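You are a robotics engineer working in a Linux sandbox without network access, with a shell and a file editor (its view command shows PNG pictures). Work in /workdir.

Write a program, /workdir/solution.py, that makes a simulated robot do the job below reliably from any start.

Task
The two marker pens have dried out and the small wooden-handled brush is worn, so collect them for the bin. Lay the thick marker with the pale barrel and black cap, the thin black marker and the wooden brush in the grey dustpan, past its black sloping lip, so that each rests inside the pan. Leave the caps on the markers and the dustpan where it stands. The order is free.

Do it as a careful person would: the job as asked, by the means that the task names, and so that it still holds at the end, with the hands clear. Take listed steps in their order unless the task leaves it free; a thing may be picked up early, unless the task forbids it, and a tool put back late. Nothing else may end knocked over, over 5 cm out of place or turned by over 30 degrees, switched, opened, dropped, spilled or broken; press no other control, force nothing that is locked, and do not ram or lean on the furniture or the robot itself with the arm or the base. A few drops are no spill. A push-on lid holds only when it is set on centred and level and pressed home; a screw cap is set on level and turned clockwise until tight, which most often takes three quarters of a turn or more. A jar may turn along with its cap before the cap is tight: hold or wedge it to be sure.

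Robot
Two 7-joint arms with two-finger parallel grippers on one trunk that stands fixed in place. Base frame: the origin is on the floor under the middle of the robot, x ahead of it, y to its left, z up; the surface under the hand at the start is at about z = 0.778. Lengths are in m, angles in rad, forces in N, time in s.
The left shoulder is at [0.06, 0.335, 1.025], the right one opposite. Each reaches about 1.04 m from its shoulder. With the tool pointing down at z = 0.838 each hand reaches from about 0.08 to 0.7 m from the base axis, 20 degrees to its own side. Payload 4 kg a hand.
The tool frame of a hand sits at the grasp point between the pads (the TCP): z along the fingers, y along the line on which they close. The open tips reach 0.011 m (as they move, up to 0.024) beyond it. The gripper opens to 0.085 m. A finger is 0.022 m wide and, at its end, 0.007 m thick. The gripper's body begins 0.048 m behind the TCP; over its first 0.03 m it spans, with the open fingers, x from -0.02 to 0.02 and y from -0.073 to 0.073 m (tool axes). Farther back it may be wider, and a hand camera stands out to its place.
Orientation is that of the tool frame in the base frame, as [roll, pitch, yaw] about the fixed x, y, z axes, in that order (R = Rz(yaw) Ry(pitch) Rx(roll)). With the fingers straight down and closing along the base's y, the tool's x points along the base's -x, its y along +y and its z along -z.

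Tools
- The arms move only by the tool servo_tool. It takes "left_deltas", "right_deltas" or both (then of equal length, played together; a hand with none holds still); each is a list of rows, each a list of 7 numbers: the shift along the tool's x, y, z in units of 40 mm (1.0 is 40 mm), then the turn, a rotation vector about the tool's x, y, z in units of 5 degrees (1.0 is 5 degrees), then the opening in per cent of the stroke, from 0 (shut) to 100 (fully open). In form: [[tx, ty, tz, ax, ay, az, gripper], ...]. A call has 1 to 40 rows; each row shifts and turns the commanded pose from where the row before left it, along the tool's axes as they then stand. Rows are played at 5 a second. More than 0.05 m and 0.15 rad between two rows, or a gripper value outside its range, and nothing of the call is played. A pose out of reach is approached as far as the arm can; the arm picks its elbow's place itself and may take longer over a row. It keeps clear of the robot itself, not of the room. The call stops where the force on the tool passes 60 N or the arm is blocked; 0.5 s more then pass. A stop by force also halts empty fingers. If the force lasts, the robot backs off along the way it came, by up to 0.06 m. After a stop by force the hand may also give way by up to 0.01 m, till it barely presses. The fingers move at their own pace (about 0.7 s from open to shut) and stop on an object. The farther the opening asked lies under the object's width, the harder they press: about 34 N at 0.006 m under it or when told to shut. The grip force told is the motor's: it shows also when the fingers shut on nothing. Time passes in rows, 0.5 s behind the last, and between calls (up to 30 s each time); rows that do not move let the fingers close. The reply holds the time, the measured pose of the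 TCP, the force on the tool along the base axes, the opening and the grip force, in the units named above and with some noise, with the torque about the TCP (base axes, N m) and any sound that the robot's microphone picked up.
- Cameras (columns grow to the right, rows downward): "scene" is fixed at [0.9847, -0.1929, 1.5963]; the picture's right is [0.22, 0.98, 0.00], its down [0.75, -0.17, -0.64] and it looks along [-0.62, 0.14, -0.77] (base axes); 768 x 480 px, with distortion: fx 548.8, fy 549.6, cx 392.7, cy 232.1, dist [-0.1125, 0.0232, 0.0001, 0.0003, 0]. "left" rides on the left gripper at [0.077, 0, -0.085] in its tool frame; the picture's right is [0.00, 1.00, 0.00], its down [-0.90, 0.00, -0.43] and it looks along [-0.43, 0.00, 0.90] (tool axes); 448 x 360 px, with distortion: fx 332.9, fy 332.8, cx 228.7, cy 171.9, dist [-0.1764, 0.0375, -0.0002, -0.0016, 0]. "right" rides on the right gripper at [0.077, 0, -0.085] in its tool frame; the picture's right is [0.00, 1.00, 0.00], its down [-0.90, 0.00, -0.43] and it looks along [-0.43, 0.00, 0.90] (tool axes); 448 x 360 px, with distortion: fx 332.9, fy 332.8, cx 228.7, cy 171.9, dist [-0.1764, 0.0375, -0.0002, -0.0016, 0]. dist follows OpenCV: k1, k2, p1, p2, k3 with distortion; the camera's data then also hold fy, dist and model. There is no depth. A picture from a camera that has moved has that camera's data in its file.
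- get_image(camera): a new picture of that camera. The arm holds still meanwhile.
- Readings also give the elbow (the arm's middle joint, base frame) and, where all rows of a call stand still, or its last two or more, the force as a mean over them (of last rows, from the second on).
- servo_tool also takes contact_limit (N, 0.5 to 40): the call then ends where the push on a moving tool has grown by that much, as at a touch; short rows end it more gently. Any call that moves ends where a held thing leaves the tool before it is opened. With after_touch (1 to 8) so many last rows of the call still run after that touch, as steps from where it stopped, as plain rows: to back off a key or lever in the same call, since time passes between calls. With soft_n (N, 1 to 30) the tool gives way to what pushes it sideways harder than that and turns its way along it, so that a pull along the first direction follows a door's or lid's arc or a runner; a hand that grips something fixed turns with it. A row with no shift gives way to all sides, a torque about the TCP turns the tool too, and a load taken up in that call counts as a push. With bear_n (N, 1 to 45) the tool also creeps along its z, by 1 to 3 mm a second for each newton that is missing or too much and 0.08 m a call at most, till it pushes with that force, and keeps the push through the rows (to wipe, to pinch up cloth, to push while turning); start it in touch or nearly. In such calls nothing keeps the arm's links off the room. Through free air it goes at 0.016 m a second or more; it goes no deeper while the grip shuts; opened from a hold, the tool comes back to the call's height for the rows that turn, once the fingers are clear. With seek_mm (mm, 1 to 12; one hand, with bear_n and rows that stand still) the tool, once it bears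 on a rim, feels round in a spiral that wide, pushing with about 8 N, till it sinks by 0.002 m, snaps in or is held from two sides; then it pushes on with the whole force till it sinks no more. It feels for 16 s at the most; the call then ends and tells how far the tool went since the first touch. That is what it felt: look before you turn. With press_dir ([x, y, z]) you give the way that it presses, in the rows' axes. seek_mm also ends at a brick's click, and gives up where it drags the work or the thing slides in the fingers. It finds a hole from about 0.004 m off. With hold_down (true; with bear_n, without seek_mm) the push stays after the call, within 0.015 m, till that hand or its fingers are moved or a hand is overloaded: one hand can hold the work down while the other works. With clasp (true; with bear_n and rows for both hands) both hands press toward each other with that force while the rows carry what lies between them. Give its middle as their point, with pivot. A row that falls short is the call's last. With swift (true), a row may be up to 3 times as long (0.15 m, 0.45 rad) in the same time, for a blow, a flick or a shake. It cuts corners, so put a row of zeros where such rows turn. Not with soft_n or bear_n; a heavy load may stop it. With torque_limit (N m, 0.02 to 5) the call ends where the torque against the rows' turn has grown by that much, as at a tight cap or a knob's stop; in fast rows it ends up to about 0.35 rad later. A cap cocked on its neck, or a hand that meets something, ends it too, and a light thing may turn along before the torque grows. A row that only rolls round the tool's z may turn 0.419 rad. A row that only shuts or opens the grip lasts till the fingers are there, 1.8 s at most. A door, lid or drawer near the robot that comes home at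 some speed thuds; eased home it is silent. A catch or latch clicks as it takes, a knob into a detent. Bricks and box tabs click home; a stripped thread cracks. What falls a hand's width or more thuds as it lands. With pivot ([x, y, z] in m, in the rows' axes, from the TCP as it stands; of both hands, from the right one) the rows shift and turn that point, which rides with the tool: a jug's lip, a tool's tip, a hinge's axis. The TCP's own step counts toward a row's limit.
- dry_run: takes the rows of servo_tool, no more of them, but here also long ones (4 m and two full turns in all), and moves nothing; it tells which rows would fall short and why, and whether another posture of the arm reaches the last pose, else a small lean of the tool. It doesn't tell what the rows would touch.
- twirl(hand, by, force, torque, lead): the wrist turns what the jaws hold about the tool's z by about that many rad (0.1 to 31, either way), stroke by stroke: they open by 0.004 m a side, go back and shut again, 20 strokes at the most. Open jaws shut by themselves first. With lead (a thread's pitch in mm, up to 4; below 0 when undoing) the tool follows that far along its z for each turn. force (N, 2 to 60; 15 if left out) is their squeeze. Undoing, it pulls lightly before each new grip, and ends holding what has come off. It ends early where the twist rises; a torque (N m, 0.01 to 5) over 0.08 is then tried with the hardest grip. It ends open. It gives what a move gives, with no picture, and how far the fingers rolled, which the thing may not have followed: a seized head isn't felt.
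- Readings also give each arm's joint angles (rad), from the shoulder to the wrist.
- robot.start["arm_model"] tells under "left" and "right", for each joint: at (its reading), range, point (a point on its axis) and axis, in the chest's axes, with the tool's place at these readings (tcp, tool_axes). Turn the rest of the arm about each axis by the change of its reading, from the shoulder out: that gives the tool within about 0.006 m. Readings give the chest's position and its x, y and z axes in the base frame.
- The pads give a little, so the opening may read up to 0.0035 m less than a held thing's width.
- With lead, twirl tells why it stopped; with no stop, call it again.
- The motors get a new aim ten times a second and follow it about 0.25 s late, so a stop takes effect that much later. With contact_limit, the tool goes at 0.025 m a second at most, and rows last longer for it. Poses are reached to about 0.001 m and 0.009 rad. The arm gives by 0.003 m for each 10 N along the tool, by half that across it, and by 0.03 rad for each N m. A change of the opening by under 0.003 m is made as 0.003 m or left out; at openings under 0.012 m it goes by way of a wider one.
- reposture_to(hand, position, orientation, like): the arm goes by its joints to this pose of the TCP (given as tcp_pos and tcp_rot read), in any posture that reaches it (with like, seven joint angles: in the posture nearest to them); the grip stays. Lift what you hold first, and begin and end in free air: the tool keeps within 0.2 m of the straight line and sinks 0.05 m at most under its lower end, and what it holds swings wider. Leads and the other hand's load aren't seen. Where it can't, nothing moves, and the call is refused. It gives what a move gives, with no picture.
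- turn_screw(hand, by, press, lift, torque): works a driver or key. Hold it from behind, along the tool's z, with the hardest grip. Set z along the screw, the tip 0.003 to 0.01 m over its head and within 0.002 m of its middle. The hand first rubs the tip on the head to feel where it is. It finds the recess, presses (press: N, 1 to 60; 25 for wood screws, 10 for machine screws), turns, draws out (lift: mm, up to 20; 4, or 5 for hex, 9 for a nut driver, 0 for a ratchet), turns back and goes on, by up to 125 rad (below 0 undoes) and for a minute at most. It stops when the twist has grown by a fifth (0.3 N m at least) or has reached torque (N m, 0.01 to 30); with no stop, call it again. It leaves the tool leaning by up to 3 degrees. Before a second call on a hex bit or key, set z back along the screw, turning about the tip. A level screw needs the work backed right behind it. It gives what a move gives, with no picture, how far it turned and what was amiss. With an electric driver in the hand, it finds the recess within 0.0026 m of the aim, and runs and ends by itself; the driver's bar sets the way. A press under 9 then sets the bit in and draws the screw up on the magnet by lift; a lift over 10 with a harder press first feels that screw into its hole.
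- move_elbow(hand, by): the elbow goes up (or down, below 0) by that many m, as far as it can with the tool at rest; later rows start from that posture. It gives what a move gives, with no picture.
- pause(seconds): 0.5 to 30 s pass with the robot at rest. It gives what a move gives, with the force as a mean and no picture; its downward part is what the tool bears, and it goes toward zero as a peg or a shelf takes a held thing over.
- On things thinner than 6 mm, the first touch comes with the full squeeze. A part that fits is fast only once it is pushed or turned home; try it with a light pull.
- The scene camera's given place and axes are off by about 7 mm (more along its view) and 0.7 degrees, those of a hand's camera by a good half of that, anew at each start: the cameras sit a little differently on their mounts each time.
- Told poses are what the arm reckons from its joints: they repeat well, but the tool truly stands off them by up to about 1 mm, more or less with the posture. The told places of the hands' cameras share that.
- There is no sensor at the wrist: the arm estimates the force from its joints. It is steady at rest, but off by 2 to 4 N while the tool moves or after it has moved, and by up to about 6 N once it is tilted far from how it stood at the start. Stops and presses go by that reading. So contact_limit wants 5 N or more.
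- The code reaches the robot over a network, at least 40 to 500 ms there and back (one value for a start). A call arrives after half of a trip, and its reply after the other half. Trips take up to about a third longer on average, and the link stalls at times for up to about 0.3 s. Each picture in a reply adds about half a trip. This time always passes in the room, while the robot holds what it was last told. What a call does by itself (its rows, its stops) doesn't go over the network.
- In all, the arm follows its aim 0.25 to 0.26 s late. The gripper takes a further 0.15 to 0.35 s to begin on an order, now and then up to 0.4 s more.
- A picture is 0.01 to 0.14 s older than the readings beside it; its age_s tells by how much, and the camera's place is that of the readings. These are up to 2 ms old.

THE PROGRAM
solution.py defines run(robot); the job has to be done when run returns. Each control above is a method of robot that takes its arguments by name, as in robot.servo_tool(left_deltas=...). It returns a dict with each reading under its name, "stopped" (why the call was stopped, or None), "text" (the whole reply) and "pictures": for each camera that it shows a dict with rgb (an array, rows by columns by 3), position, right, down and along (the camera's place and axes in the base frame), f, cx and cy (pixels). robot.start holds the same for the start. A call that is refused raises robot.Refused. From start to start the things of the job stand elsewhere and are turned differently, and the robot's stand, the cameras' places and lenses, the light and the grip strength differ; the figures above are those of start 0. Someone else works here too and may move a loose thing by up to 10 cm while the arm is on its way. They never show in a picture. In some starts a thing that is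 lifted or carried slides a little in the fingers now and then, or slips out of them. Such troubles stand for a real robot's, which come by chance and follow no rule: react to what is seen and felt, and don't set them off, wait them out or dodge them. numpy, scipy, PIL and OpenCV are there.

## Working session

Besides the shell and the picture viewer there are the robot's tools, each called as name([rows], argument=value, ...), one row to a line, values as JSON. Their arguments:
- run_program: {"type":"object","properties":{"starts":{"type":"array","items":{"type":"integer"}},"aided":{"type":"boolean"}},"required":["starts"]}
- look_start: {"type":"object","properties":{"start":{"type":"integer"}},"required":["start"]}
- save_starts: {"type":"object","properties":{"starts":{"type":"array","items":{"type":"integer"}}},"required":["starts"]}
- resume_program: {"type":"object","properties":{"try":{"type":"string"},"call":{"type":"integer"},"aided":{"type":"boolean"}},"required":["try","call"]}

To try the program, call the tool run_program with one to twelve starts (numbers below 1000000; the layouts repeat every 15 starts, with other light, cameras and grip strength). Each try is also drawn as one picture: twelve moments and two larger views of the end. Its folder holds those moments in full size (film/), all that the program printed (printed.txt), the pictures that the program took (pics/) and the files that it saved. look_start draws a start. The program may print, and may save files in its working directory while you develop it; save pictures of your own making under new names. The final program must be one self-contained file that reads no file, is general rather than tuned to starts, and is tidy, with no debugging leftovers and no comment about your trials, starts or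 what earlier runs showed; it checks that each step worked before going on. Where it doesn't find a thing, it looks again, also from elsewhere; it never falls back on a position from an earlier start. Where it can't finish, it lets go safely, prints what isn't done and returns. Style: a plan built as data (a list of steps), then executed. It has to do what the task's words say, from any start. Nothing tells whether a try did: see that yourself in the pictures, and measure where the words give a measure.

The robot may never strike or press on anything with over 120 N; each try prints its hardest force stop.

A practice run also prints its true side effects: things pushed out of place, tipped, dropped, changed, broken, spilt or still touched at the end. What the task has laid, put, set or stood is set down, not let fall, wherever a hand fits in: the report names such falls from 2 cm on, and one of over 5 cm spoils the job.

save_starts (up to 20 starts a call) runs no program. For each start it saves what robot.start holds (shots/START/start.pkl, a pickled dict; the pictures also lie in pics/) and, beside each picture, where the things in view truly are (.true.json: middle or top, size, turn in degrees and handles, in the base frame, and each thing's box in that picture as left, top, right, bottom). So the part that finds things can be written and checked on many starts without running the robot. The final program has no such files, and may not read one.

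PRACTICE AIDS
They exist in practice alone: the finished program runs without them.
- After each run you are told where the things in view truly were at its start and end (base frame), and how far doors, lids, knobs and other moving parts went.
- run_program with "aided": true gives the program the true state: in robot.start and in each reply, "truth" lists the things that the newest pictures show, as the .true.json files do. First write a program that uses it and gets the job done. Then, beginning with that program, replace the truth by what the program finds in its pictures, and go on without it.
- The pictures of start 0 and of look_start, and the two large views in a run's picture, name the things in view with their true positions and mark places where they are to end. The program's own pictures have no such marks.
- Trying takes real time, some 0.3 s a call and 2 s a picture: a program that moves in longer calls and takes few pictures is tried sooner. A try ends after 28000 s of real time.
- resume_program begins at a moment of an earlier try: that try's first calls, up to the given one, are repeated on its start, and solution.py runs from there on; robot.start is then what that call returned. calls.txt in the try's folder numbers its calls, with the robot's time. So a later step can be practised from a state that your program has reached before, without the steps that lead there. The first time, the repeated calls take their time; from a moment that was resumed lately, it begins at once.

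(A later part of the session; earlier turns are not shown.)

```bash
cd /workdir && ls && wc -l src/* && cat build.sh && cat src/a_shapes.py
```

```text
build.sh
cal.py
cal9.pkl
dbg.py
dev.py
ed.py
ev.sh
exp4.py
exp_head.py
feat.pkl
lk.py
m1.py
mont.py
mp.py
pics
replay.py
runs
shots
sm.sh
sol_dev.py
solution.py
src
start0
sv.py
t1.py
t2.py
t2b.py
t3.py
t4.py
t5.py
t6.py
t7.py
v
  216 src/a_shapes.py
  331 src/b_vision.py
  190 src/c_world.py
  289 src/d_planning.py
   63 src/e_arm.py
  235 src/f_job.py
 1324 total
cat src/[a-z]_*.py > sol_dev.py
if [ "$1" = final ]; then cp sol_dev.py solution.py; elif [ "$1" = debug ]; then cat sol_dev.py dbg.py > solution.py; fi
"""Lay the thick marker, the thin marker and the wooden brush in the dustpan.

The things are found by fitting simple solid models to the edges in the pictures; the same fit
corrects the cameras' mounts and gives the table's height. Grips, places and ways are chosen for
their clearance from everything seen. PLAN, at the end of the file, lists the steps.
"""
import itertools
from dataclasses import dataclass, field, replace
from functools import cached_property, lru_cache

import cv2
import numpy as np
from scipy.spatial import ConvexHull, cKDTree
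from scipy.spatial.transform import Rotation

UP = np.array([0.0, 0.0, 1.0])


def wrap(angle):
    return (angle + np.pi) % (2 * np.pi) - np.pi


def heading(yaw):
    return np.array([np.cos(yaw), np.sin(yaw), 0.0])


def rotation(roll, pitch, yaw):
    (cr, cp, cy), (sr, sp, sy) = np.cos([roll, pitch, yaw]), np.sin([roll, pitch, yaw])
    return np.array([[cy * cp, cy * sp * sr - sy * cr, cy * sp * cr + sy * sr],
                     [sy * cp, sy * sp * sr + cy * cr, sy * sp * cr - cy * sr],
                     [-sp, cp * sr, cp * cr]])


# ---------------------------------------------------------------- what the things look like

# Colours are kept as lightness, warmth and greenness, relative to the white of the table.
OPPONENT = np.array([[1 / 3, 1 / 3, 1 / 3], [1, 0, -1], [-0.5, 1, -0.5]], np.float32)
TABLE, WHITE, BLACK, PALE, GREY, RUBBER, WOOD, GREEN, PINK = np.array(
    [[0.82, 0, 0], [0.99, 0, 0], [0.19, 0, 0], [0.72, -0.02, 0], [0.45, 0, 0], [0.22, 0, 0],
     [0.58, 0.31, 0.01], [0.43, 0.25, 0.18], [0.54, 0.15, -0.06]])


def block(xs, ys, zs):
    return np.array(list(itertools.product(xs, ys, zs)))


def slab(outline, zs):
    """A prism whose outline is given as (x, half width) pairs."""
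    return np.array([(x, side * y, z) for x, y in outline for side in (-1, 1) for z in zs])


def rod(stations):
    """A round body along x, given as (x, radius) pairs."""
    turns = np.linspace(0, 2 * np.pi, 16, endpoint=False)
    return np.array([(x, r * np.cos(a), r * np.sin(a)) for x, r in stations for a in turns])


def tile(half_x, half_y, corner, zs):
    """A prism whose outline is a rectangle with round corners."""
    return slab([(end * (half_x - corner + corner * np.cos(a)), half_y - corner + corner * np.sin(a))
                 for end in (-1, 1) for a in np.linspace(0, np.pi / 2, 4)], zs)


@dataclass(eq=False)
class Shape:
    """A kind of thing: convex parts as (corners, colour), and how it is searched for and held."""
    name: str
    parts: list
    planes: tuple = ()         # heights over the table at which its outline is searched for
    cell: float = 0.0          # the search's grid
    period: float = 2 * np.pi  # the turn after which it looks the same
    key: tuple = (1, 0, 0)     # the mix of colour channels in which it stands out
    proof: float = 0.1         # the evidence that it takes to be found
    rolls: tuple = (0.0,)      # the ways it can lie
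    stripe: tuple = ()         # (x, zone) along its axis and beyond its ends
    labels: tuple = ()         # how light its label may look, as it is turned
    grips: tuple = ()          # places along it for the fingers, the best first
    hover: float = 0.025       # how far over the grip the hand takes its last look
    spare: float = 0.0006      # how far the fingertips stay over its underside

    @cached_property
    def corners(self):
        return np.vstack([corners for corners, _ in self.parts])

    @cached_property
    def skin(self):
        """Points about 4 mm apart all over the surface."""
        points = []
        for corners, _ in self.parts:
            for a, b, c in corners[ConvexHull(corners).simplices]:
                u, v = np.meshgrid(*(np.linspace(0, 1, int(np.linalg.norm(e - a) / 0.003) + 2) for e in (b, c)))
                inside = u + v <= 1.0001
                points.append(a + np.outer(u[inside], b - a) + np.outer(v[inside], c - a))
        points = np.vstack(points)
        return points[np.unique(np.round(points / 0.004), axis=0, return_index=True)[1]]

    def rest_height(self, roll):
        return -(self.corners @ rotation(roll, 0, 0)[2]).min()


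# The pan's x runs from the handle to the lip; its origin lies under the middle of its floor.
PAN_BACK, PAN_LIP, PAN_SIDE, PAN_FLOOR = -0.078, 0.089, 0.12, 0.0035
PAN_WALL = [(-0.0805, 0), (-0.0805, 0.0525), (-0.028, 0.0525), (0.126, 0.006), (0.126, 0)]
PAN = Shape("dustpan", [
    (block((-0.0805, PAN_LIP), (-0.1225, 0.1225), (0, 0.0025)), GREY),
    (np.vstack([block((PAN_LIP, 0.1335), (-0.1225, 0.1225), (0, 0.001)),
                block((0.092,), (-0.1225, 0.1225), (0.0075,))]), RUBBER),
    (block((-0.0805, PAN_BACK), (-0.1225, 0.1225), (0, 0.0525)), GREY),
    (block((PAN_BACK, -0.067), (-0.1, 0.1), (0.045, 0.051)), GREY),
    *[(np.array([(x, side * y, z) for x, z in PAN_WALL for y in (PAN_SIDE, 0.1225)]), GREY) for side in (-1, 1)],
    (rod([(-0.129, 0.004), (-0.12, 0.0105), (-0.05, 0.0125), (0, 0.0115)]) @ rotation(0, 0.118, 0).T
     + [-0.0805, 0, 0.04], GREY)], planes=(0.004,), cell=0.006)
THICK = Shape("thick marker", [
    (rod([(-0.0695, 0.0062), (-0.051, 0.007)]), BLACK),
    (rod([(-0.051, 0.0069), (0.019, 0.0069)]), PALE),
    (rod([(0.019, 0.0083), (0.055, 0.0083), (0.069, 0.007)]), BLACK)],
    planes=(0.008,), cell=0.003, grips=(-0.005, -0.015, -0.025, -0.035, -0.045, 0.035, 0.045),
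    stripe=((-0.08, "floor"), (-0.071, "floor"), (-0.068, "black"), (-0.052, "black"), (-0.05, "pale"),
            (-0.039, "pale"), (-0.036, "label"), (0.012, "label"), (0.017, "pale"), (0.02, "black"),
            (0.068, "black"), (0.071, "floor"), (0.075, "floor")), labels=(0.5, 0.68))
THIN = Shape("thin marker", [
    (rod([(-0.07, 0.0046), (0.0215, 0.005)]), BLACK),
    (rod([(0.0215, 0.006), (0.058, 0.006), (0.07, 0.005)]), BLACK)],
    planes=(0.006,), cell=0.003, grips=(0.0, -0.012, -0.024, -0.036, -0.048, 0.034, 0.042, 0.05),
    stripe=((-0.08, "floor"), (-0.072, "floor"), (-0.068, "black"), (-0.037, "black"), (-0.033, "label"),
            (0.006, "label"), (0.01, "black"), (0.068, "black"), (0.072, "floor"), (0.08, "floor")),
    labels=(0.24, 0.42))
BRUSH = Shape("brush", [
    (slab([(-0.08, 0.007), (-0.077, 0.0095), (-0.016, 0.0078)], (0.0045, 0.013)), WOOD),
    (slab([(-0.016, 0.0078), (0.004, 0.0157), (0.068, 0.0157), (0.076, 0.0115), (0.08, 0.004)],
          (0.0045, 0.013)), WOOD),
    (block((0.006, 0.072), (-0.0125, 0.0125), (-0.014, 0.0045)), BLACK)],
    planes=(0.02,), cell=0.004, key=(0, 1, 0), rolls=(0.0, np.pi, np.pi / 2, -np.pi / 2),
    grips=(0.018, 0.03, 0.045, -0.03), hover=0.038, spare=0.003)
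PHONE = Shape("phone", [(tile(0.083, 0.0395, 0.011, (0, 0.0095)), TABLE),
                        (tile(0.08, 0.0372, 0.009, (0.009, 0.0102)), BLACK)], planes=(0.009,), cell=0.005, period=np.pi)
CASE = Shape("earbud case", [(tile(0.026, 0.023, 0.0115, (0, 0.018)), TABLE),
                             (tile(0.0245, 0.0215, 0.0115, (0.018, 0.0223)), WHITE)],
             planes=(0.02,), cell=0.003, period=np.pi, key=(3, 0, 0))
BOTTLE = Shape("bottle", [(rod([(0, 0.028), (0.179, 0.0287)])[:, ::-1], GREEN)],
               planes=(0.01, 0.05, 0.09, 0.13, 0.17), cell=0.007, period=0, key=(0, 0, 2))
FLASK = Shape("flask", [(rod([(0, 0.0315), (0.231, 0.0315)])[:, ::-1], PINK)],
              planes=(0.01, 0.06, 0.11, 0.16, 0.22), cell=0.007, period=0, key=(0, 0.3, -4))
WANTED = (THICK, THIN, BRUSH)
TALL = (BOTTLE, FLASK)
SHAPES = (PAN, *TALL, PHONE, CASE, *WANTED)


@dataclass(eq=False)
class Thing:
    """A shape at one place: its pose is x, y, z, roll, pitch, yaw."""
    shape: Shape
    pose: np.ndarray
    sightings: list = field(default_factory=list)

    @property
    def position(self):
        return self.pose[:3]

    @property
    def axes(self):
        return rotation(*self.pose[3:])

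    def to_base(self, points):
        return np.asarray(points) @ self.axes.T + self.position

    def to_own(self, points):
        return (points - self.position) @ self.axes

    def offset_from(self, other):
        """How far its points lie from those of the same shape elsewhere, at the most."""
        period = self.shape.period
        turn = abs((self.pose[5] - other.pose[5] + period / 2) % period - period / 2) if period else 0
        if self.shape is CASE:
            turn = 0
        return np.linalg.norm((self.position - other.position)[:2]) + turn * min(self.shape.corners[:, 0].max(), 0.08)


def thing_at(shape, position, axes):
    return Thing(shape, np.r_[position, Rotation.from_matrix(axes).as_euler("xyz")])


# ---------------------------------------------------------------- the shape of a hand

STROKE = 0.085
WRIST_LENGTH, UPPER_ARM, FOREARM = 0.3095, 0.421, 0.3143


def fingertip(gap):
    """How far the fingers reach beyond the TCP; they swing on links as they open."""
    return 0.0242 - 0.0575 + np.sqrt(0.0575 ** 2 - (gap / 2 - 0.005) ** 2)


def hand_boxes(gap):
    """The hand as x, y and z ranges in tool axes, each mirrored in y. The first two are the finger."""
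    y, z = gap / 2, fingertip(gap)
    return np.array([
        [(-0.011, 0.011), (y, y + 0.007), (z - 0.0375, z)],
        [(-0.008, 0.008), (y, y + 0.0135), (z - 0.04, z - 0.005)],
        [(-0.014, 0.014), (y, y + 0.031), (z - 0.055, z - 0.039)],
        [(-0.02, 0.02), (0, y / 2 + 0.053), (z - 0.075, z - 0.053)],
        [(-0.02, 0.02), (0, 0.067 + 0.14 * y), (-0.104, z - 0.072)],
        [(-0.055, -0.03), (0, 0.017), (-0.122, -0.085)],
        [(0.03, 0.098), (0, 0.014), (-0.127, -0.083)],
        [(0.03, 0.073), (0, 0.047), (-0.167, -0.14)]])


def mirrored(boxes):
    return [block(xs, side * ys, zs) for xs, ys, zs in boxes for side in (-1, 1)]


def finger_shapes(gap):
    """The two pads, and the links behind them, as the hand's own camera sees them."""
    pad = tile(0.019, 0.011, 0.005, (gap / 2, gap / 2 + 0.0065))[:, [1, 2, 0]] + [0, 0, fingertip(gap) - 0.019]
    return (Shape("pads", [(pad * [1, side, 1], BLACK) for side in (-1, 1)]),
            Shape("links", [(corners, BLACK) for corners in mirrored(hand_boxes(gap)[1:3])]))
```

```bash
cd /workdir && cat src/b_vision.py
```

```text
# ---------------------------------------------------------------- seeing

class View:
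    """One picture, freed of distortion and colour cast, with the robot masked out."""
    MARGIN = 20

    def __init__(self, camera, picture, readings, mount, table, pan):
        self.camera, self.mount, self.readings = camera, mount, readings
        self.told_position = np.array(picture["position"], float)
        self.told_axes = np.column_stack([picture[key] for key in ("right", "down", "along")])
        rgb = np.asarray(picture["rgb"], np.float32)
        lens = np.array([[picture["f"], 0, picture["cx"]],
                         [0, picture.get("fy", picture["f"]), picture["cy"]], [0, 0, 1]])
        scale = np.clip((self.told_position[2] - table) / 0.3, 0.4, 1)  # the models are too rough for close-ups
        if scale < 1:
            rgb = cv2.GaussianBlur(rgb, (0, 0), 0.35 / scale)
        self.lens = np.diag([scale, scale, 1]) @ (lens + np.outer([self.MARGIN, self.MARGIN, 0], UP))
        size = tuple(int(scale * (length + 2 * self.MARGIN)) for length in rgb.shape[1::-1])
        maps = cv2.initUndistortRectifyMap(lens, np.array(picture.get("dist", np.zeros(5)), float), None,
                                           self.lens, size, cv2.CV_32FC1)
        self.frame = cv2.remap(np.ones(rgb.shape[:2], np.uint8), *maps, cv2.INTER_NEAREST)
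        doubt = int(scale * (7 if mount.any() else 21)) | 1
        robot = cv2.dilate(self.robot_mask(), np.ones((doubt, doubt), np.uint8))
        self.clear = cv2.erode(self.frame & ~robot, np.ones((5, 5), np.uint8))
        rgb = cv2.GaussianBlur(cv2.remap(rgb, *maps, cv2.INTER_CUBIC, borderMode=cv2.BORDER_REPLICATE), (0, 0), 0.6)
        self.colour = (rgb / self.white(rgb, table, pan)) @ OPPONENT.T
        self.remount()

    def remount(self):
        """Take over the present estimate of how the camera sits on its mount."""
        self.position = self.told_position + self.told_axes @ self.mount[:3]
        self.axes = self.told_axes @ Rotation.from_rotvec(self.mount[3:]).as_matrix()

    def tool(self, hand):
        return np.array(self.readings[hand + "_tcp_pos"]), rotation(*self.readings[hand + "_tcp_rot"])

    def to_camera(self, points):
        return (points - self.position) @ self.axes

    def project(self, points):
        seen = self.to_camera(points)
        return seen[..., :2] / np.maximum(seen[..., 2:], 0.01) * np.diag(self.lens)[:2] + self.lens[:2, 2]

    def robot_mask(self):
        self.remount()
        mask = np.zeros_like(self.frame)
        for hand in ("left", "right"):
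            position, axes = self.tool(hand)
            boxes = hand_boxes(self.readings[hand + "_grip_width"])
            if hand == self.camera:
                boxes = boxes[:4]
                boxes[:, 1, 0] = boxes[0, 1, 0]
            bodies = [corners @ axes.T + position for corners in mirrored(boxes)]
            if hand != self.camera:
                joints = [position - 0.13 * axes[:, 2], position - WRIST_LENGTH * axes[:, 2],
                          np.array(self.readings[hand + "_elbow"])]
                ball = rod([(-0.03, 0.04), (0, 0.05), (0.03, 0.04)])[:, ::-1]
                bodies += [np.vstack([a + ball, b + ball]) for a, b in zip(joints, joints[1:])]
            for body in bodies:
                if self.to_camera(body)[:, 2].min() > 0.02:
                    cv2.fillConvexPoly(mask, cv2.convexHull(self.project(body).astype(np.int32)), 1)
        return mask

    def outline(self, things):
        """Which pixels these things cover, with a small margin."""
        mask = np.zeros_like(self.frame)
        for thing in things:
            for corners, _ in thing.shape.parts:
                cv2.fillConvexPoly(mask, cv2.convexHull(self.project(thing.to_base(corners)).astype(np.int32)), 1)
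        return cv2.dilate(mask, np.ones((7, 7), np.uint8)) > 0

    def white(self, rgb, table, pan):
        """The colour of the table in this picture; where the pan fills it, as reckoned from the pan's grey."""
        pixels = self.project(block(np.arange(0.25, 0.9, 0.008), np.arange(-0.65, 0.6, 0.008), [table]))
        columns, rows = np.round(pixels[pick(self.clear, pixels) > 0]).astype(int).T
        colours = rgb[rows, columns]
        on_pan = self.outline([pan] if pan else [])[rows, columns]
        if len(colours) < 50:
            colours = rgb[self.clear > 0]
        elif on_pan.mean() > 0.45:
            grey = np.median(colours[on_pan], axis=0)
            colours = colours[~on_pan & (colours > 1.5 * grey).all(axis=1)]
            if len(colours) < 20:
                return np.maximum(grey, 1) / 0.42
        level = colours.min(axis=1)
        low, high = np.percentile(level, [75, 97])
        return np.maximum(np.median(colours[(level >= max(low, 0.85 * high)) & (level <= high)], axis=0), 1)

    def from_above(self, image, height, cell):
        """An image of this view laid onto a level plane; columns run along x and rows along y of AREA."""
        plane = np.column_stack([[cell, 0, 0], [0, cell, 0], np.r_[AREA[0], height] - self.position])
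        size = tuple(int(n) for n in (AREA[1] - AREA[0]) / cell)
        return cv2.warpPerspective(image, self.lens @ self.axes.T @ plane, size,
                                   flags=cv2.INTER_LINEAR | cv2.WARP_INVERSE_MAP)


AREA = np.array([[0.18, -0.66], [0.99, 0.66]])


def pick(image, pixels):
    """The values at these pixels, zero outside the image."""
    u, v = np.round(pixels[..., 0]).astype(int), np.round(pixels[..., 1]).astype(int)
    inside = (u >= 0) & (u < image.shape[1]) & (v >= 0) & (v < image.shape[0])
    return image[v * inside, u * inside] * inside


@dataclass
class Edges:
    """Points on a thing's outlines (own frame), their normals in the picture, and the colours either side."""
    points: np.ndarray
    normals: np.ndarray
    inner: np.ndarray
    outer: np.ndarray
    visible: float  # the share of the outlines that is in sight
    blank: int      # how many points were left out for lying against a thing of their own colour
    explained: float


def expected_edges(view, thing, others, mask):
    """Paint the things from the lowest part up, and keep the outlines of one of them that stay in sight."""
    parts = [(owner, corners, owner.to_base(corners), colour)
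             for owner in (thing, *others) for corners, colour in owner.shape.parts]
    ceiling = min(in_base[:, 2].min() for _, _, in_base, _ in parts) + 0.1
    parts.sort(key=lambda part: min(part[2][:, 2].max(), ceiling)
               - 0.001 * np.linalg.norm(part[2].mean(axis=0)[:2] - view.position[:2]))
    labels, behind = np.zeros_like(mask), np.zeros_like(mask)
    points, normals, own = [], [], []
    for label, (owner, corners, in_base, _) in enumerate(parts, 1):
        pixels = view.project(in_base)
        ring = cv2.convexHull(pixels.astype(np.float32), returnPoints=False)[:, 0]
        for canvas in [labels] if owner is thing else [labels, behind]:
            cv2.fillConvexPoly(canvas, np.round(pixels[ring] * 4).astype(np.int32), label, shift=2)
        if owner is thing:
            ring = np.r_[ring, ring[0]]
            sides = np.diff(pixels[ring], axis=0)
            lengths = np.linalg.norm(sides, axis=1) + 1e-9
            marks = np.r_[0, np.cumsum(lengths)]
            at = np.arange(0, marks[-1], max(2.0, marks[-1] / 150))
            side = np.searchsorted(marks, at, side="right") - 1
            share = ((at - marks[side]) / lengths[side])[:, None]
            points.append(corners[ring[side]] * (1 - share) + corners[ring[side + 1]] * share)
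            normals.append(sides[side, ::-1] * [1, -1] / lengths[side, None])
            own.append(np.full(len(at), label))
    points, normals, own = np.vstack(points), np.vstack(normals), np.concatenate(own)
    pixels = view.project(thing.to_base(points))
    inside, outside = pick(labels, pixels - 1.2 * normals), pick(labels, pixels + 2.2 * normals)
    colours = np.array([TABLE] + [colour for _, _, _, colour in parts])
    foreign = np.array([False] + [owner is not thing for owner, _, _, _ in parts])
    in_sight = (pick(mask, pixels) > 0) & ~(foreign[inside] & (inside > own))
    keep = in_sight & (inside == own) & (outside < own)
    distinct = np.linalg.norm(colours[own] - colours[outside], axis=1) > 0.15
    blank = (keep & ~distinct & foreign[outside]).sum()
    keep &= distinct
    return Edges(points[keep], normals[keep], colours[own[keep]], colours[outside[keep]], in_sight.mean(), blank,
                 explained(view, labels, behind, colours) if thing.shape.stripe else 1.0)


def explained(view, labels, behind, colours):
    """How much better the painting with a thing matches the picture round it than that without, up to 1."""
    region = cv2.dilate((labels != behind).astype(np.uint8), np.ones((11, 11), np.uint8)) & view.clear
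    left, top, width, height = cv2.boundingRect(region)
    if width * height == 0:
        return 0.0
    window = np.s_[top:top + height, left:left + width]
    found = view.colour[window][region[window] > 0]
    misfits = []
    for canvas in (labels, behind):
        painted = cv2.GaussianBlur(colours[canvas[window]], (0, 0), 1.2)[region[window] > 0]
        misfit = np.log((found[:, 0] + 0.1) / (painted[:, 0] + 0.1))
        misfit -= np.clip(misfit.mean(), -0.2, 0.2) * (canvas is labels)
        misfits.append(np.mean(misfit ** 2) + 2 * np.mean((found - painted)[:, 1:] ** 2))
    return 1 - misfits[0] / misfits[1]


def trace_edges(view, thing, edges, reach):
    """Look along each normal for the expected step in colour: where it lies and how well it matches."""
    steps = np.arange(-reach - 3, reach + 3.1, 0.5)
    pixels = view.project(thing.to_base(edges.points))
    line = (pixels[:, None] + steps[:, None] * edges.normals[:, None]).astype(np.float32)
    profile = cv2.remap(view.colour, line[..., 0], line[..., 1], cv2.INTER_LINEAR, borderMode=cv2.BORDER_REPLICATE)
    change = edges.outer - edges.inner
    weights = change * [1, 8, 30]  # hue is steadier than lightness
    level = np.einsum("nsc,nc->ns", profile, weights / (weights * change).sum(axis=1, keepdims=True))
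    slope = level[:, 4:] - level[:, :-4]
    offsets = steps[2:-2]
    best = np.argmax(slope * (1 - 0.4 * (offsets / reach) ** 2) - 9 * (abs(offsets) > reach), axis=1)
    rows = np.arange(len(best))
    before, peak, after = (slope[rows, best + k] for k in (-1, 0, 1))
    shift = offsets[best] + np.clip(0.25 * (after - before) / np.maximum(2 * peak - before - after, 1e-3), -0.3, 0.3)
    stray = np.linalg.norm((profile[rows, best - 2] - edges.inner) / [0.3, 0.2, 0.1], axis=1)
    match = np.clip((peak - 0.08) / 0.17, 0, 1) * np.clip(3 - 2 * stray, 0, 1)
    return pixels + shift[:, None] * edges.normals, match


@dataclass
class Sighting:
    """The edges of a thing as one view shows them, and where that view alone puts it."""
    view: View
    thing: Thing
    edges: Edges
    pixels: np.ndarray = None
    match: np.ndarray = None
    score: float = 0.0

    def equations(self, thing, spread):
        """Weighted misfits in pixels, with their derivatives by the thing's pose and by the camera's mount."""
        view, normals = self.view, self.edges.normals
        points = thing.to_base(self.edges.points)
        seen = view.to_camera(points)
        misfit = ((view.project(points) - self.pixels) * normals).sum(axis=1)
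        across = normals * np.diag(view.lens)[:2] / seen[:, 2:]
        by_seen = np.column_stack([across, -(across * seen[:, :2]).sum(axis=1) / seen[:, 2]])
        by_shift = by_seen @ view.axes.T
        turn_axes = np.column_stack([thing.axes[:, 0], heading(thing.pose[5] + np.pi / 2), UP])
        by_pose = np.hstack([by_shift, np.cross(points - thing.position, by_shift) @ turn_axes])
        by_mount = np.hstack([-by_seen, np.cross(by_seen, seen)])
        weight = np.sqrt(self.match / (1 + (misfit / spread) ** 2) * min(1, 40 / len(misfit)))
        return misfit * weight, by_pose * weight[:, None], by_mount * weight[:, None]

    @property
    def evidence(self):
        return (self.score - 0.5) * self.edges.visible ** 2 * (0.6 if self.view.camera == "scene" else 1)


# How far a fit may shift and turn a pose from its guess.
LYING = np.array([0.02, 0.02, 1e-5, 1e-5, 1e-5, 0.3])
UNSURE = np.array([0.02, 0.02, 0.003, 1e-5, 1e-5, 0.3])
LOOSE = np.array([0.02, 0.02, 0.01, 1e-5, 0.2, 0.3])


def sight(view, guess, others, freedom, reaches=(7, 4, 2.5), mask=None):
    """Fit a thing to one view, from a guess; the score says how much of its outline is there, on all sides."""
    thing = Thing(guess.shape, guess.pose.copy())
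    for reach in (*reaches, 1.5):
        sighting = Sighting(view, thing, expected_edges(view, thing, others, view.clear if mask is None else mask))
        if len(sighting.edges.points) < 12:
            sighting.edges.visible = 0.0
            return sighting
        sighting.pixels, sighting.match = trace_edges(view, thing, sighting.edges, reach)
        if sighting.match.mean() < 0.25:
            return sighting
        for spread in (reach, reach / 3):
            misfit, by_pose, _ = sighting.equations(thing, spread)
            thing.pose -= np.linalg.solve(by_pose.T @ by_pose + np.diag(freedom ** -2),
                                          by_pose.T @ misfit + (thing.pose - guess.pose) / freedom ** 2)
    along = np.diff(view.project(thing.to_base([[0, 0, 0], [0.01, 0, 0]])), axis=0)[0]
    facing = np.arctan2(*sighting.edges.normals.T[::-1]) - np.arctan2(*along[::-1])
    quarter = np.round(facing / (np.pi / 2)) % 4
    sides = [sighting.match[quarter == k].mean() for k in np.unique(quarter)]
    overall = np.r_[sighting.match, np.full(sighting.edges.blank, 0.3)].mean()
    sighting.score = (np.mean(sides + [0.5] * (4 - len(sides))) + overall) / 2 * stripe_match(sighting)
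    return sighting


def stripe_match(sighting):
    """How well light and dark follow each other along a marker as they should, up to 1."""
    view, thing = sighting.view, sighting.thing
    if not thing.shape.stripe:
        return 1.0
    xs, zones = zip(*thing.shape.stripe)
    along = np.arange(xs[0], xs[-1], 0.0005)
    pixels = view.project(thing.to_base(block(along, (-0.002, 0, 0.002), (0,)))).reshape(-1, 3, 2)
    seen = pick(view.clear, pixels).all(axis=1)
    if seen.mean() < 0.4:
        return 0.7
    found = np.convolve(np.pad(pick(view.colour[..., 0], pixels[seen]).mean(axis=1), 4, "edge"), np.ones(9), "valid")
    found -= found.mean()
    likeness = 0.0
    for label in thing.shape.labels:
        lightness = {"floor": 0.85 * np.median(sighting.edges.outer[:, 0]), "black": 0.19, "pale": 0.7, "label": label}
        expected = np.interp(along[seen], xs, [lightness[zone] for zone in zones])
        expected -= expected.mean()
        likeness = max(likeness, found @ expected / (np.linalg.norm(found) * np.linalg.norm(expected) + 1e-9))
    return np.interp(likeness, [0.2, 0.72, 1], [0.3, 0.9, 1])


def band_pass(image):
    return image - cv2.GaussianBlur(image, (0, 0), 2.5)


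@lru_cache(maxsize=None)
def templates(shape, roll):
    """The shape from above at each of its headings."""
    half = int(np.linalg.norm(shape.corners[:, :2], axis=1).max() / shape.cell) + 7
    drawn = []
    for yaw in np.arange(0, shape.period + 1e-6, np.radians(7.49)):
        image = np.full((8 * half + 4, 8 * half + 4), TABLE @ shape.key, np.float32)
        parts = [(corners @ rotation(roll, 0, yaw).T, colour) for corners, colour in shape.parts]
        for corners, colour in sorted(parts, key=lambda part: part[0][:, 2].max()):
            pixels = np.round(4 * (corners[:, :2] / shape.cell + half) + 1.5).astype(np.int32)
            cv2.fillConvexPoly(image, cv2.convexHull(pixels), float(colour @ shape.key))
        image = band_pass(cv2.resize(image, None, fx=0.25, fy=0.25, interpolation=cv2.INTER_AREA))
        drawn.append((yaw, image / abs(image).sum()))
    return drawn


def guesses(view, shape, table, others):
    """The places on the table where this view looks most like the shape."""
    clear = (view.clear & ~view.outline([t for t in others if t.shape in TALL])).astype(np.float32)
    levels = np.array([TABLE] + [colour for _, colour in shape.parts]) @ shape.key
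    keyed = np.clip(view.colour @ np.float32(shape.key), float(levels.min()) - 0.1, float(levels.max()) + 0.1)
    keyed = cv2.GaussianBlur(keyed, (0, 0), 250 * shape.cell) * clear
    total, cover = (sum(view.from_above(image, table + height, shape.cell) for height in shape.planes)
                    for image in (keyed, clear))
    seen = (cover > max(0.9, 0.35 * len(shape.planes))).astype(np.float32)
    if not seen.any():
        return
    level = total / np.maximum(cover, 0.1) * seen
    if shape.stripe:
        closed = cv2.morphologyEx(level, cv2.MORPH_CLOSE, cv2.getStructuringElement(cv2.MORPH_ELLIPSE, (11, 11)))
        level = (level + 0.1) / (closed + 0.1) * seen
    around = cv2.GaussianBlur(level, (0, 0), 2.5) / np.maximum(cv2.GaussianBlur(seen, (0, 0), 2.5), 1e-3)
    left, top, width, height = cv2.boundingRect(seen.astype(np.uint8))
    signal = (np.tanh((level - around) / 0.15) * seen)[top:top + height, left:left + width]
    count = 12 if shape.stripe else 4
    for roll in shape.rolls:
        drawn = templates(shape, roll)
        fits = np.array([cv2.filter2D(signal, -1, image, borderType=cv2.BORDER_CONSTANT) for _, image in drawn])
        best = fits.max(axis=0)
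        for _ in range(count if roll == 0 else count // 2):
            row, column = np.unravel_index(np.argmax(best), best.shape)
            if best[row, column] < 0.1:
                break
            x, y = AREA[0] + shape.cell * np.array([left + column, top + row])
            yaw = drawn[np.argmax(fits[:, row, column])][0]
            ends = np.outer([-0.04, 0.04] if shape.stripe else [0, 0], heading(yaw)[:2]) / shape.cell + [column, row]
            cv2.line(best, *ends.astype(int).tolist(), 0, int(0.035 / shape.cell))
            for flip in (0, np.pi) if shape.stripe else (0,):
                yield Thing(shape, np.array([x, y, table + shape.rest_height(roll), roll, 0, yaw + flip]))
```

```bash
cd /workdir && cat src/c_world.py
```

```text
# ---------------------------------------------------------------- what is known of the table

class World:
    """Where the things, the table's top and the cameras are, as far as the pictures have shown."""
    CELL = 0.008

    def __init__(self):
        self.table, self.table_prior = 0.78, (0.78, 0.015)
        self.mounts = {camera: np.zeros(6) for camera in ("scene", "left", "right")}
        self.things = {}
        self.record = []
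        self.finger_sightings = {"left": [], "right": []}
        self.clutter = np.zeros((0, 3))
        self.bare = None

    def view(self, camera, picture, readings):
        view = View(camera, picture, readings, self.mounts[camera], self.table, self.things.get(PAN))
        if camera != "scene" and readings[camera + "_grip_width"] > 0.07:
            pads, links = (thing_at(shape, *view.tool(camera))
                           for shape in finger_shapes(readings[camera + "_grip_width"]))
            sighting = sight(view, pads, [links], np.repeat([0.005, 1e-5], 3), (24, 14, 7, 3), view.frame)
            if sighting.score > 0.6:
                kept = self.finger_sightings[camera] + [replace(sighting, thing=pads)]
                self.finger_sightings[camera] = sorted(kept, key=lambda s: -s.score)[:3]
        return view

    def others(self, shape):
        return [thing for thing in self.things.values() if thing.shape is not shape]

    def floor_under(self, position):
        """The height of the pan's floor where this position is over it, else that of the table."""
        if PAN in self.things:
            x, y, _ = self.things[PAN].to_own(position)
            if PAN_BACK < x < 0.1335 and abs(y) < PAN_SIDE:
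                return self.table + np.interp(x, [PAN_LIP, 0.092, 0.1335], [PAN_FLOOR, 0.0075, 0.001])
        return self.table

    def in_pan(self, shape):
        """Whether all of it lies inside the pan, past the lip."""
        if shape not in self.things:
            return False
        x, y, _ = self.things[PAN].to_own(self.things[shape].to_base(shape.corners)).T
        return PAN_BACK - 0.008 < x.min() and x.max() < PAN_LIP - 0.004 and abs(y).max() < PAN_SIDE + 0.006

    def lift_of(self, thing):
        """How far it lies above where it would rest."""
        floor = self.floor_under(thing.position) if thing.shape in WANTED else self.table
        return thing.pose[2] - floor - thing.shape.rest_height(thing.pose[3])

    def adjust(self):
        """Fit all poses, the table's height and the cameras' mounts to all sightings at once."""
        mount_at = {camera: 1 + 6 * k + np.arange(6) for k, camera in enumerate(self.mounts)}
        pose_at = [19 + 6 * k + np.arange(6) for k in range(len(self.record))]
        size = 19 + 6 * len(self.record)
        fingers = sum(self.finger_sightings.values(), [])
        views = {s.view for s in fingers + [s for thing in self.record for s in thing.sightings]}

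        def add(columns, slopes, misfit, scale):
            slopes, misfit = np.array(slopes) / np.reshape(scale, (-1, 1)), np.array(misfit) / scale
            normal[np.ix_(columns, columns)] += slopes.T @ slopes
            gradient[columns] += slopes.T @ misfit

        for spread in (20, 6, 3, 2, 2):
            normal, gradient = np.zeros((size, size)), np.zeros(size)
            add([0], [[1]], [self.table - self.table_prior[0]], self.table_prior[1])
            for camera, columns in mount_at.items():
                add(columns, np.eye(6), self.mounts[camera],
                    np.repeat([0.007, 0.01] if camera == "scene" else [0.003, 0.005], 3))
            for sighting in fingers:
                misfit, _, by_mount = sighting.equations(sighting.thing, spread)
                add(mount_at[sighting.view.camera], by_mount, misfit, 4.0)
            for thing, columns in zip(self.record, pose_at):
                lift, pitch = self.lift_of(thing), thing.pose[4]
                wanted = thing.shape in WANTED
                add(columns, np.eye(6), np.zeros(6), np.array([0.1, 0.1, 0.1, 1e-5, 1, 1]))
                add([0, columns[2]], [[-1, 1]], [lift], np.hypot(0.001, lift / 2) if wanted else 0.0005)
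                add([columns[4]], [[1]], [pitch], np.hypot(0.01, pitch / 2) if wanted else 1e-4)
                for sighting in thing.sightings:
                    misfit, by_pose, by_mount = sighting.equations(thing, spread)
                    pixels_per_m = sighting.view.lens[0, 0] / np.linalg.norm(thing.position - sighting.view.position)
                    add(np.r_[columns, mount_at[sighting.view.camera]], np.hstack([by_pose, by_mount]), misfit,
                        np.hypot(2.0, 0.003 * pixels_per_m))
            step = np.linalg.solve(normal, gradient)
            self.table -= step[0]
            for camera, columns in mount_at.items():
                self.mounts[camera] -= step[columns]
            for thing, columns in zip(self.record, pose_at):
                thing.pose -= step[columns]
            for view in views:
                view.remount()

    def settle(self, sightings):
        """Take a thing to be where these sightings show it."""
        best = max(sightings, key=lambda s: s.evidence)
        self.put(Thing(best.thing.shape, best.thing.pose.copy(), [s for s in sightings if s.evidence > 0.02]))

    def put(self, thing):
        self.things[thing.shape] = thing
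        self.record.append(thing)

    def follow(self, view, held):
        """Check each thing against a new view, and search it for those that are gone; returns the sightings."""
        if held:
            self.things[held.shape] = held
        seen = {}
        for thing in self.others(held and held.shape):
            shape = thing.shape
            sighting = sight(view, thing, self.others(shape), LYING, (14, 7, 4, 2.5) if view.camera != "scene" else (4, 2.5))
            if sighting.edges.visible < 0.3:
                continue
            if sighting.score > 0.6 and sighting.thing.offset_from(thing) < 0.005:
                thing.sightings = thing.sightings[:4] + thing.sightings[4:][-3:] + [sighting]
                seen[shape] = sighting
                continue
            expected = sighting.edges.visible > 0.5
            if sighting.evidence < shape.proof + 0.1:
                sighting = max([sighting] + (self.search(shape, [view]) or []), key=lambda s: s.evidence)
            if sighting.evidence > shape.proof:
                self.settle([sighting])
                seen[shape] = sighting
            elif expected:
                seen[shape] = None
        self.adjust()
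        return seen

    def search(self, shape, views):
        """The sightings of the likeliest place for a shape in these views, or None."""
        others = self.others(shape)
        taken = [thing for thing in others if thing.shape in WANTED]
        reaches = (7, 4, 2.5) if shape.stripe else (14, 7, 4, 2.5)
        found = [sight(view, guess, others, UNSURE, reaches)
                 for view in views for guess in guesses(view, shape, self.table, others)]
        tried, best, most = [], None, shape.proof
        for first in sorted(found, key=lambda s: -s.evidence):
            guess = first.thing
            if first.evidence < 0.03 or len(tried) == 4:
                break
            if any(guess.offset_from(t) < 0.02 and guess.pose[3] == t.pose[3] for t in tried):
                continue
            if any((abs(t.to_own(guess.to_base([[-0.03, 0, 0], [0.03, 0, 0]])))[:, :2] < [0.1, 0.005]).all()
                   for t in taken):
                continue
            tried.append(guess)
            sightings = [first if view is first.view else sight(view, guess, others, UNSURE, (14, 7, 4, 2.5))
                         for view in views]
            for k, view in enumerate(views):
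                near = [s for s in found if s.view is view and s.thing.offset_from(guess) < 0.035
                        and abs(s.thing.pose[3] - guess.pose[3]) < 0.1]
                sightings[k] = max(near + [sightings[k]], key=lambda s: s.score)
            evidence = sum(max(s.evidence, -0.08) for s in sightings)
            if evidence > most:
                best, most = sightings, evidence
        return best

    def survey(self, views):
        """Find everything afresh in views that cover the table."""
        self.adjust()
        self.things = {}
        for shape in SHAPES:
            for view in views:
                view.remount()
            sightings = self.search(shape, views)
            if sightings:
                self.settle(sightings)
                self.adjust()
        self.map_clutter(views)

    def map_clutter(self, views):
        """Carve out where boots and other brown things may stand, and note where the table is bare."""
        cell, heights = self.CELL, np.arange(0.008, 0.17, 0.008)
        brown = free = seen = bare = covered = 0
        for view in views:
            lightness, warmth, greenness = np.moveaxis(cv2.GaussianBlur(view.colour, (0, 0), 1), 2, 0)
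            low = view.outline([thing for thing in self.things.values() if thing.shape not in TALL])
            clear = (view.clear > 0) & ~view.outline([thing for thing in self.things.values() if thing.shape in TALL])
            warm = (warmth > 0.12) & ~low
            empty = low | ~(warm | ((lightness < 0.3) & (warmth > -0.1)))
            white = (lightness > 0.6) & (abs(greenness) < 0.1) & ~low
            masks = np.dstack([warm & clear, empty & clear, clear, white & clear]).astype(np.float32)
            layers = np.array([view.from_above(masks, self.table + height, cell) for height in heights]) > 0.5
            brown, free, seen = brown + layers[..., 0], free + layers[..., 1], seen + layers[..., 2]
            bare, covered = bare + layers[0, ..., 3], covered + layers[0, ..., 2]
        solid = (brown > 0) & (free == 0) & (seen > 1)
        for k in range(1, len(solid)):
            solid[k] &= cv2.dilate(solid[k - 1].astype(np.uint8), np.ones((3, 3), np.uint8)) > 0
        level, row, column = np.nonzero(solid)
        self.clutter = np.column_stack([AREA[0] + cell * np.column_stack([column, row]), self.table + heights[level]])
        self.bare = cell * cv2.distanceTransform((2 * bare > covered).astype(np.uint8), cv2.DIST_L2, 5)
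```

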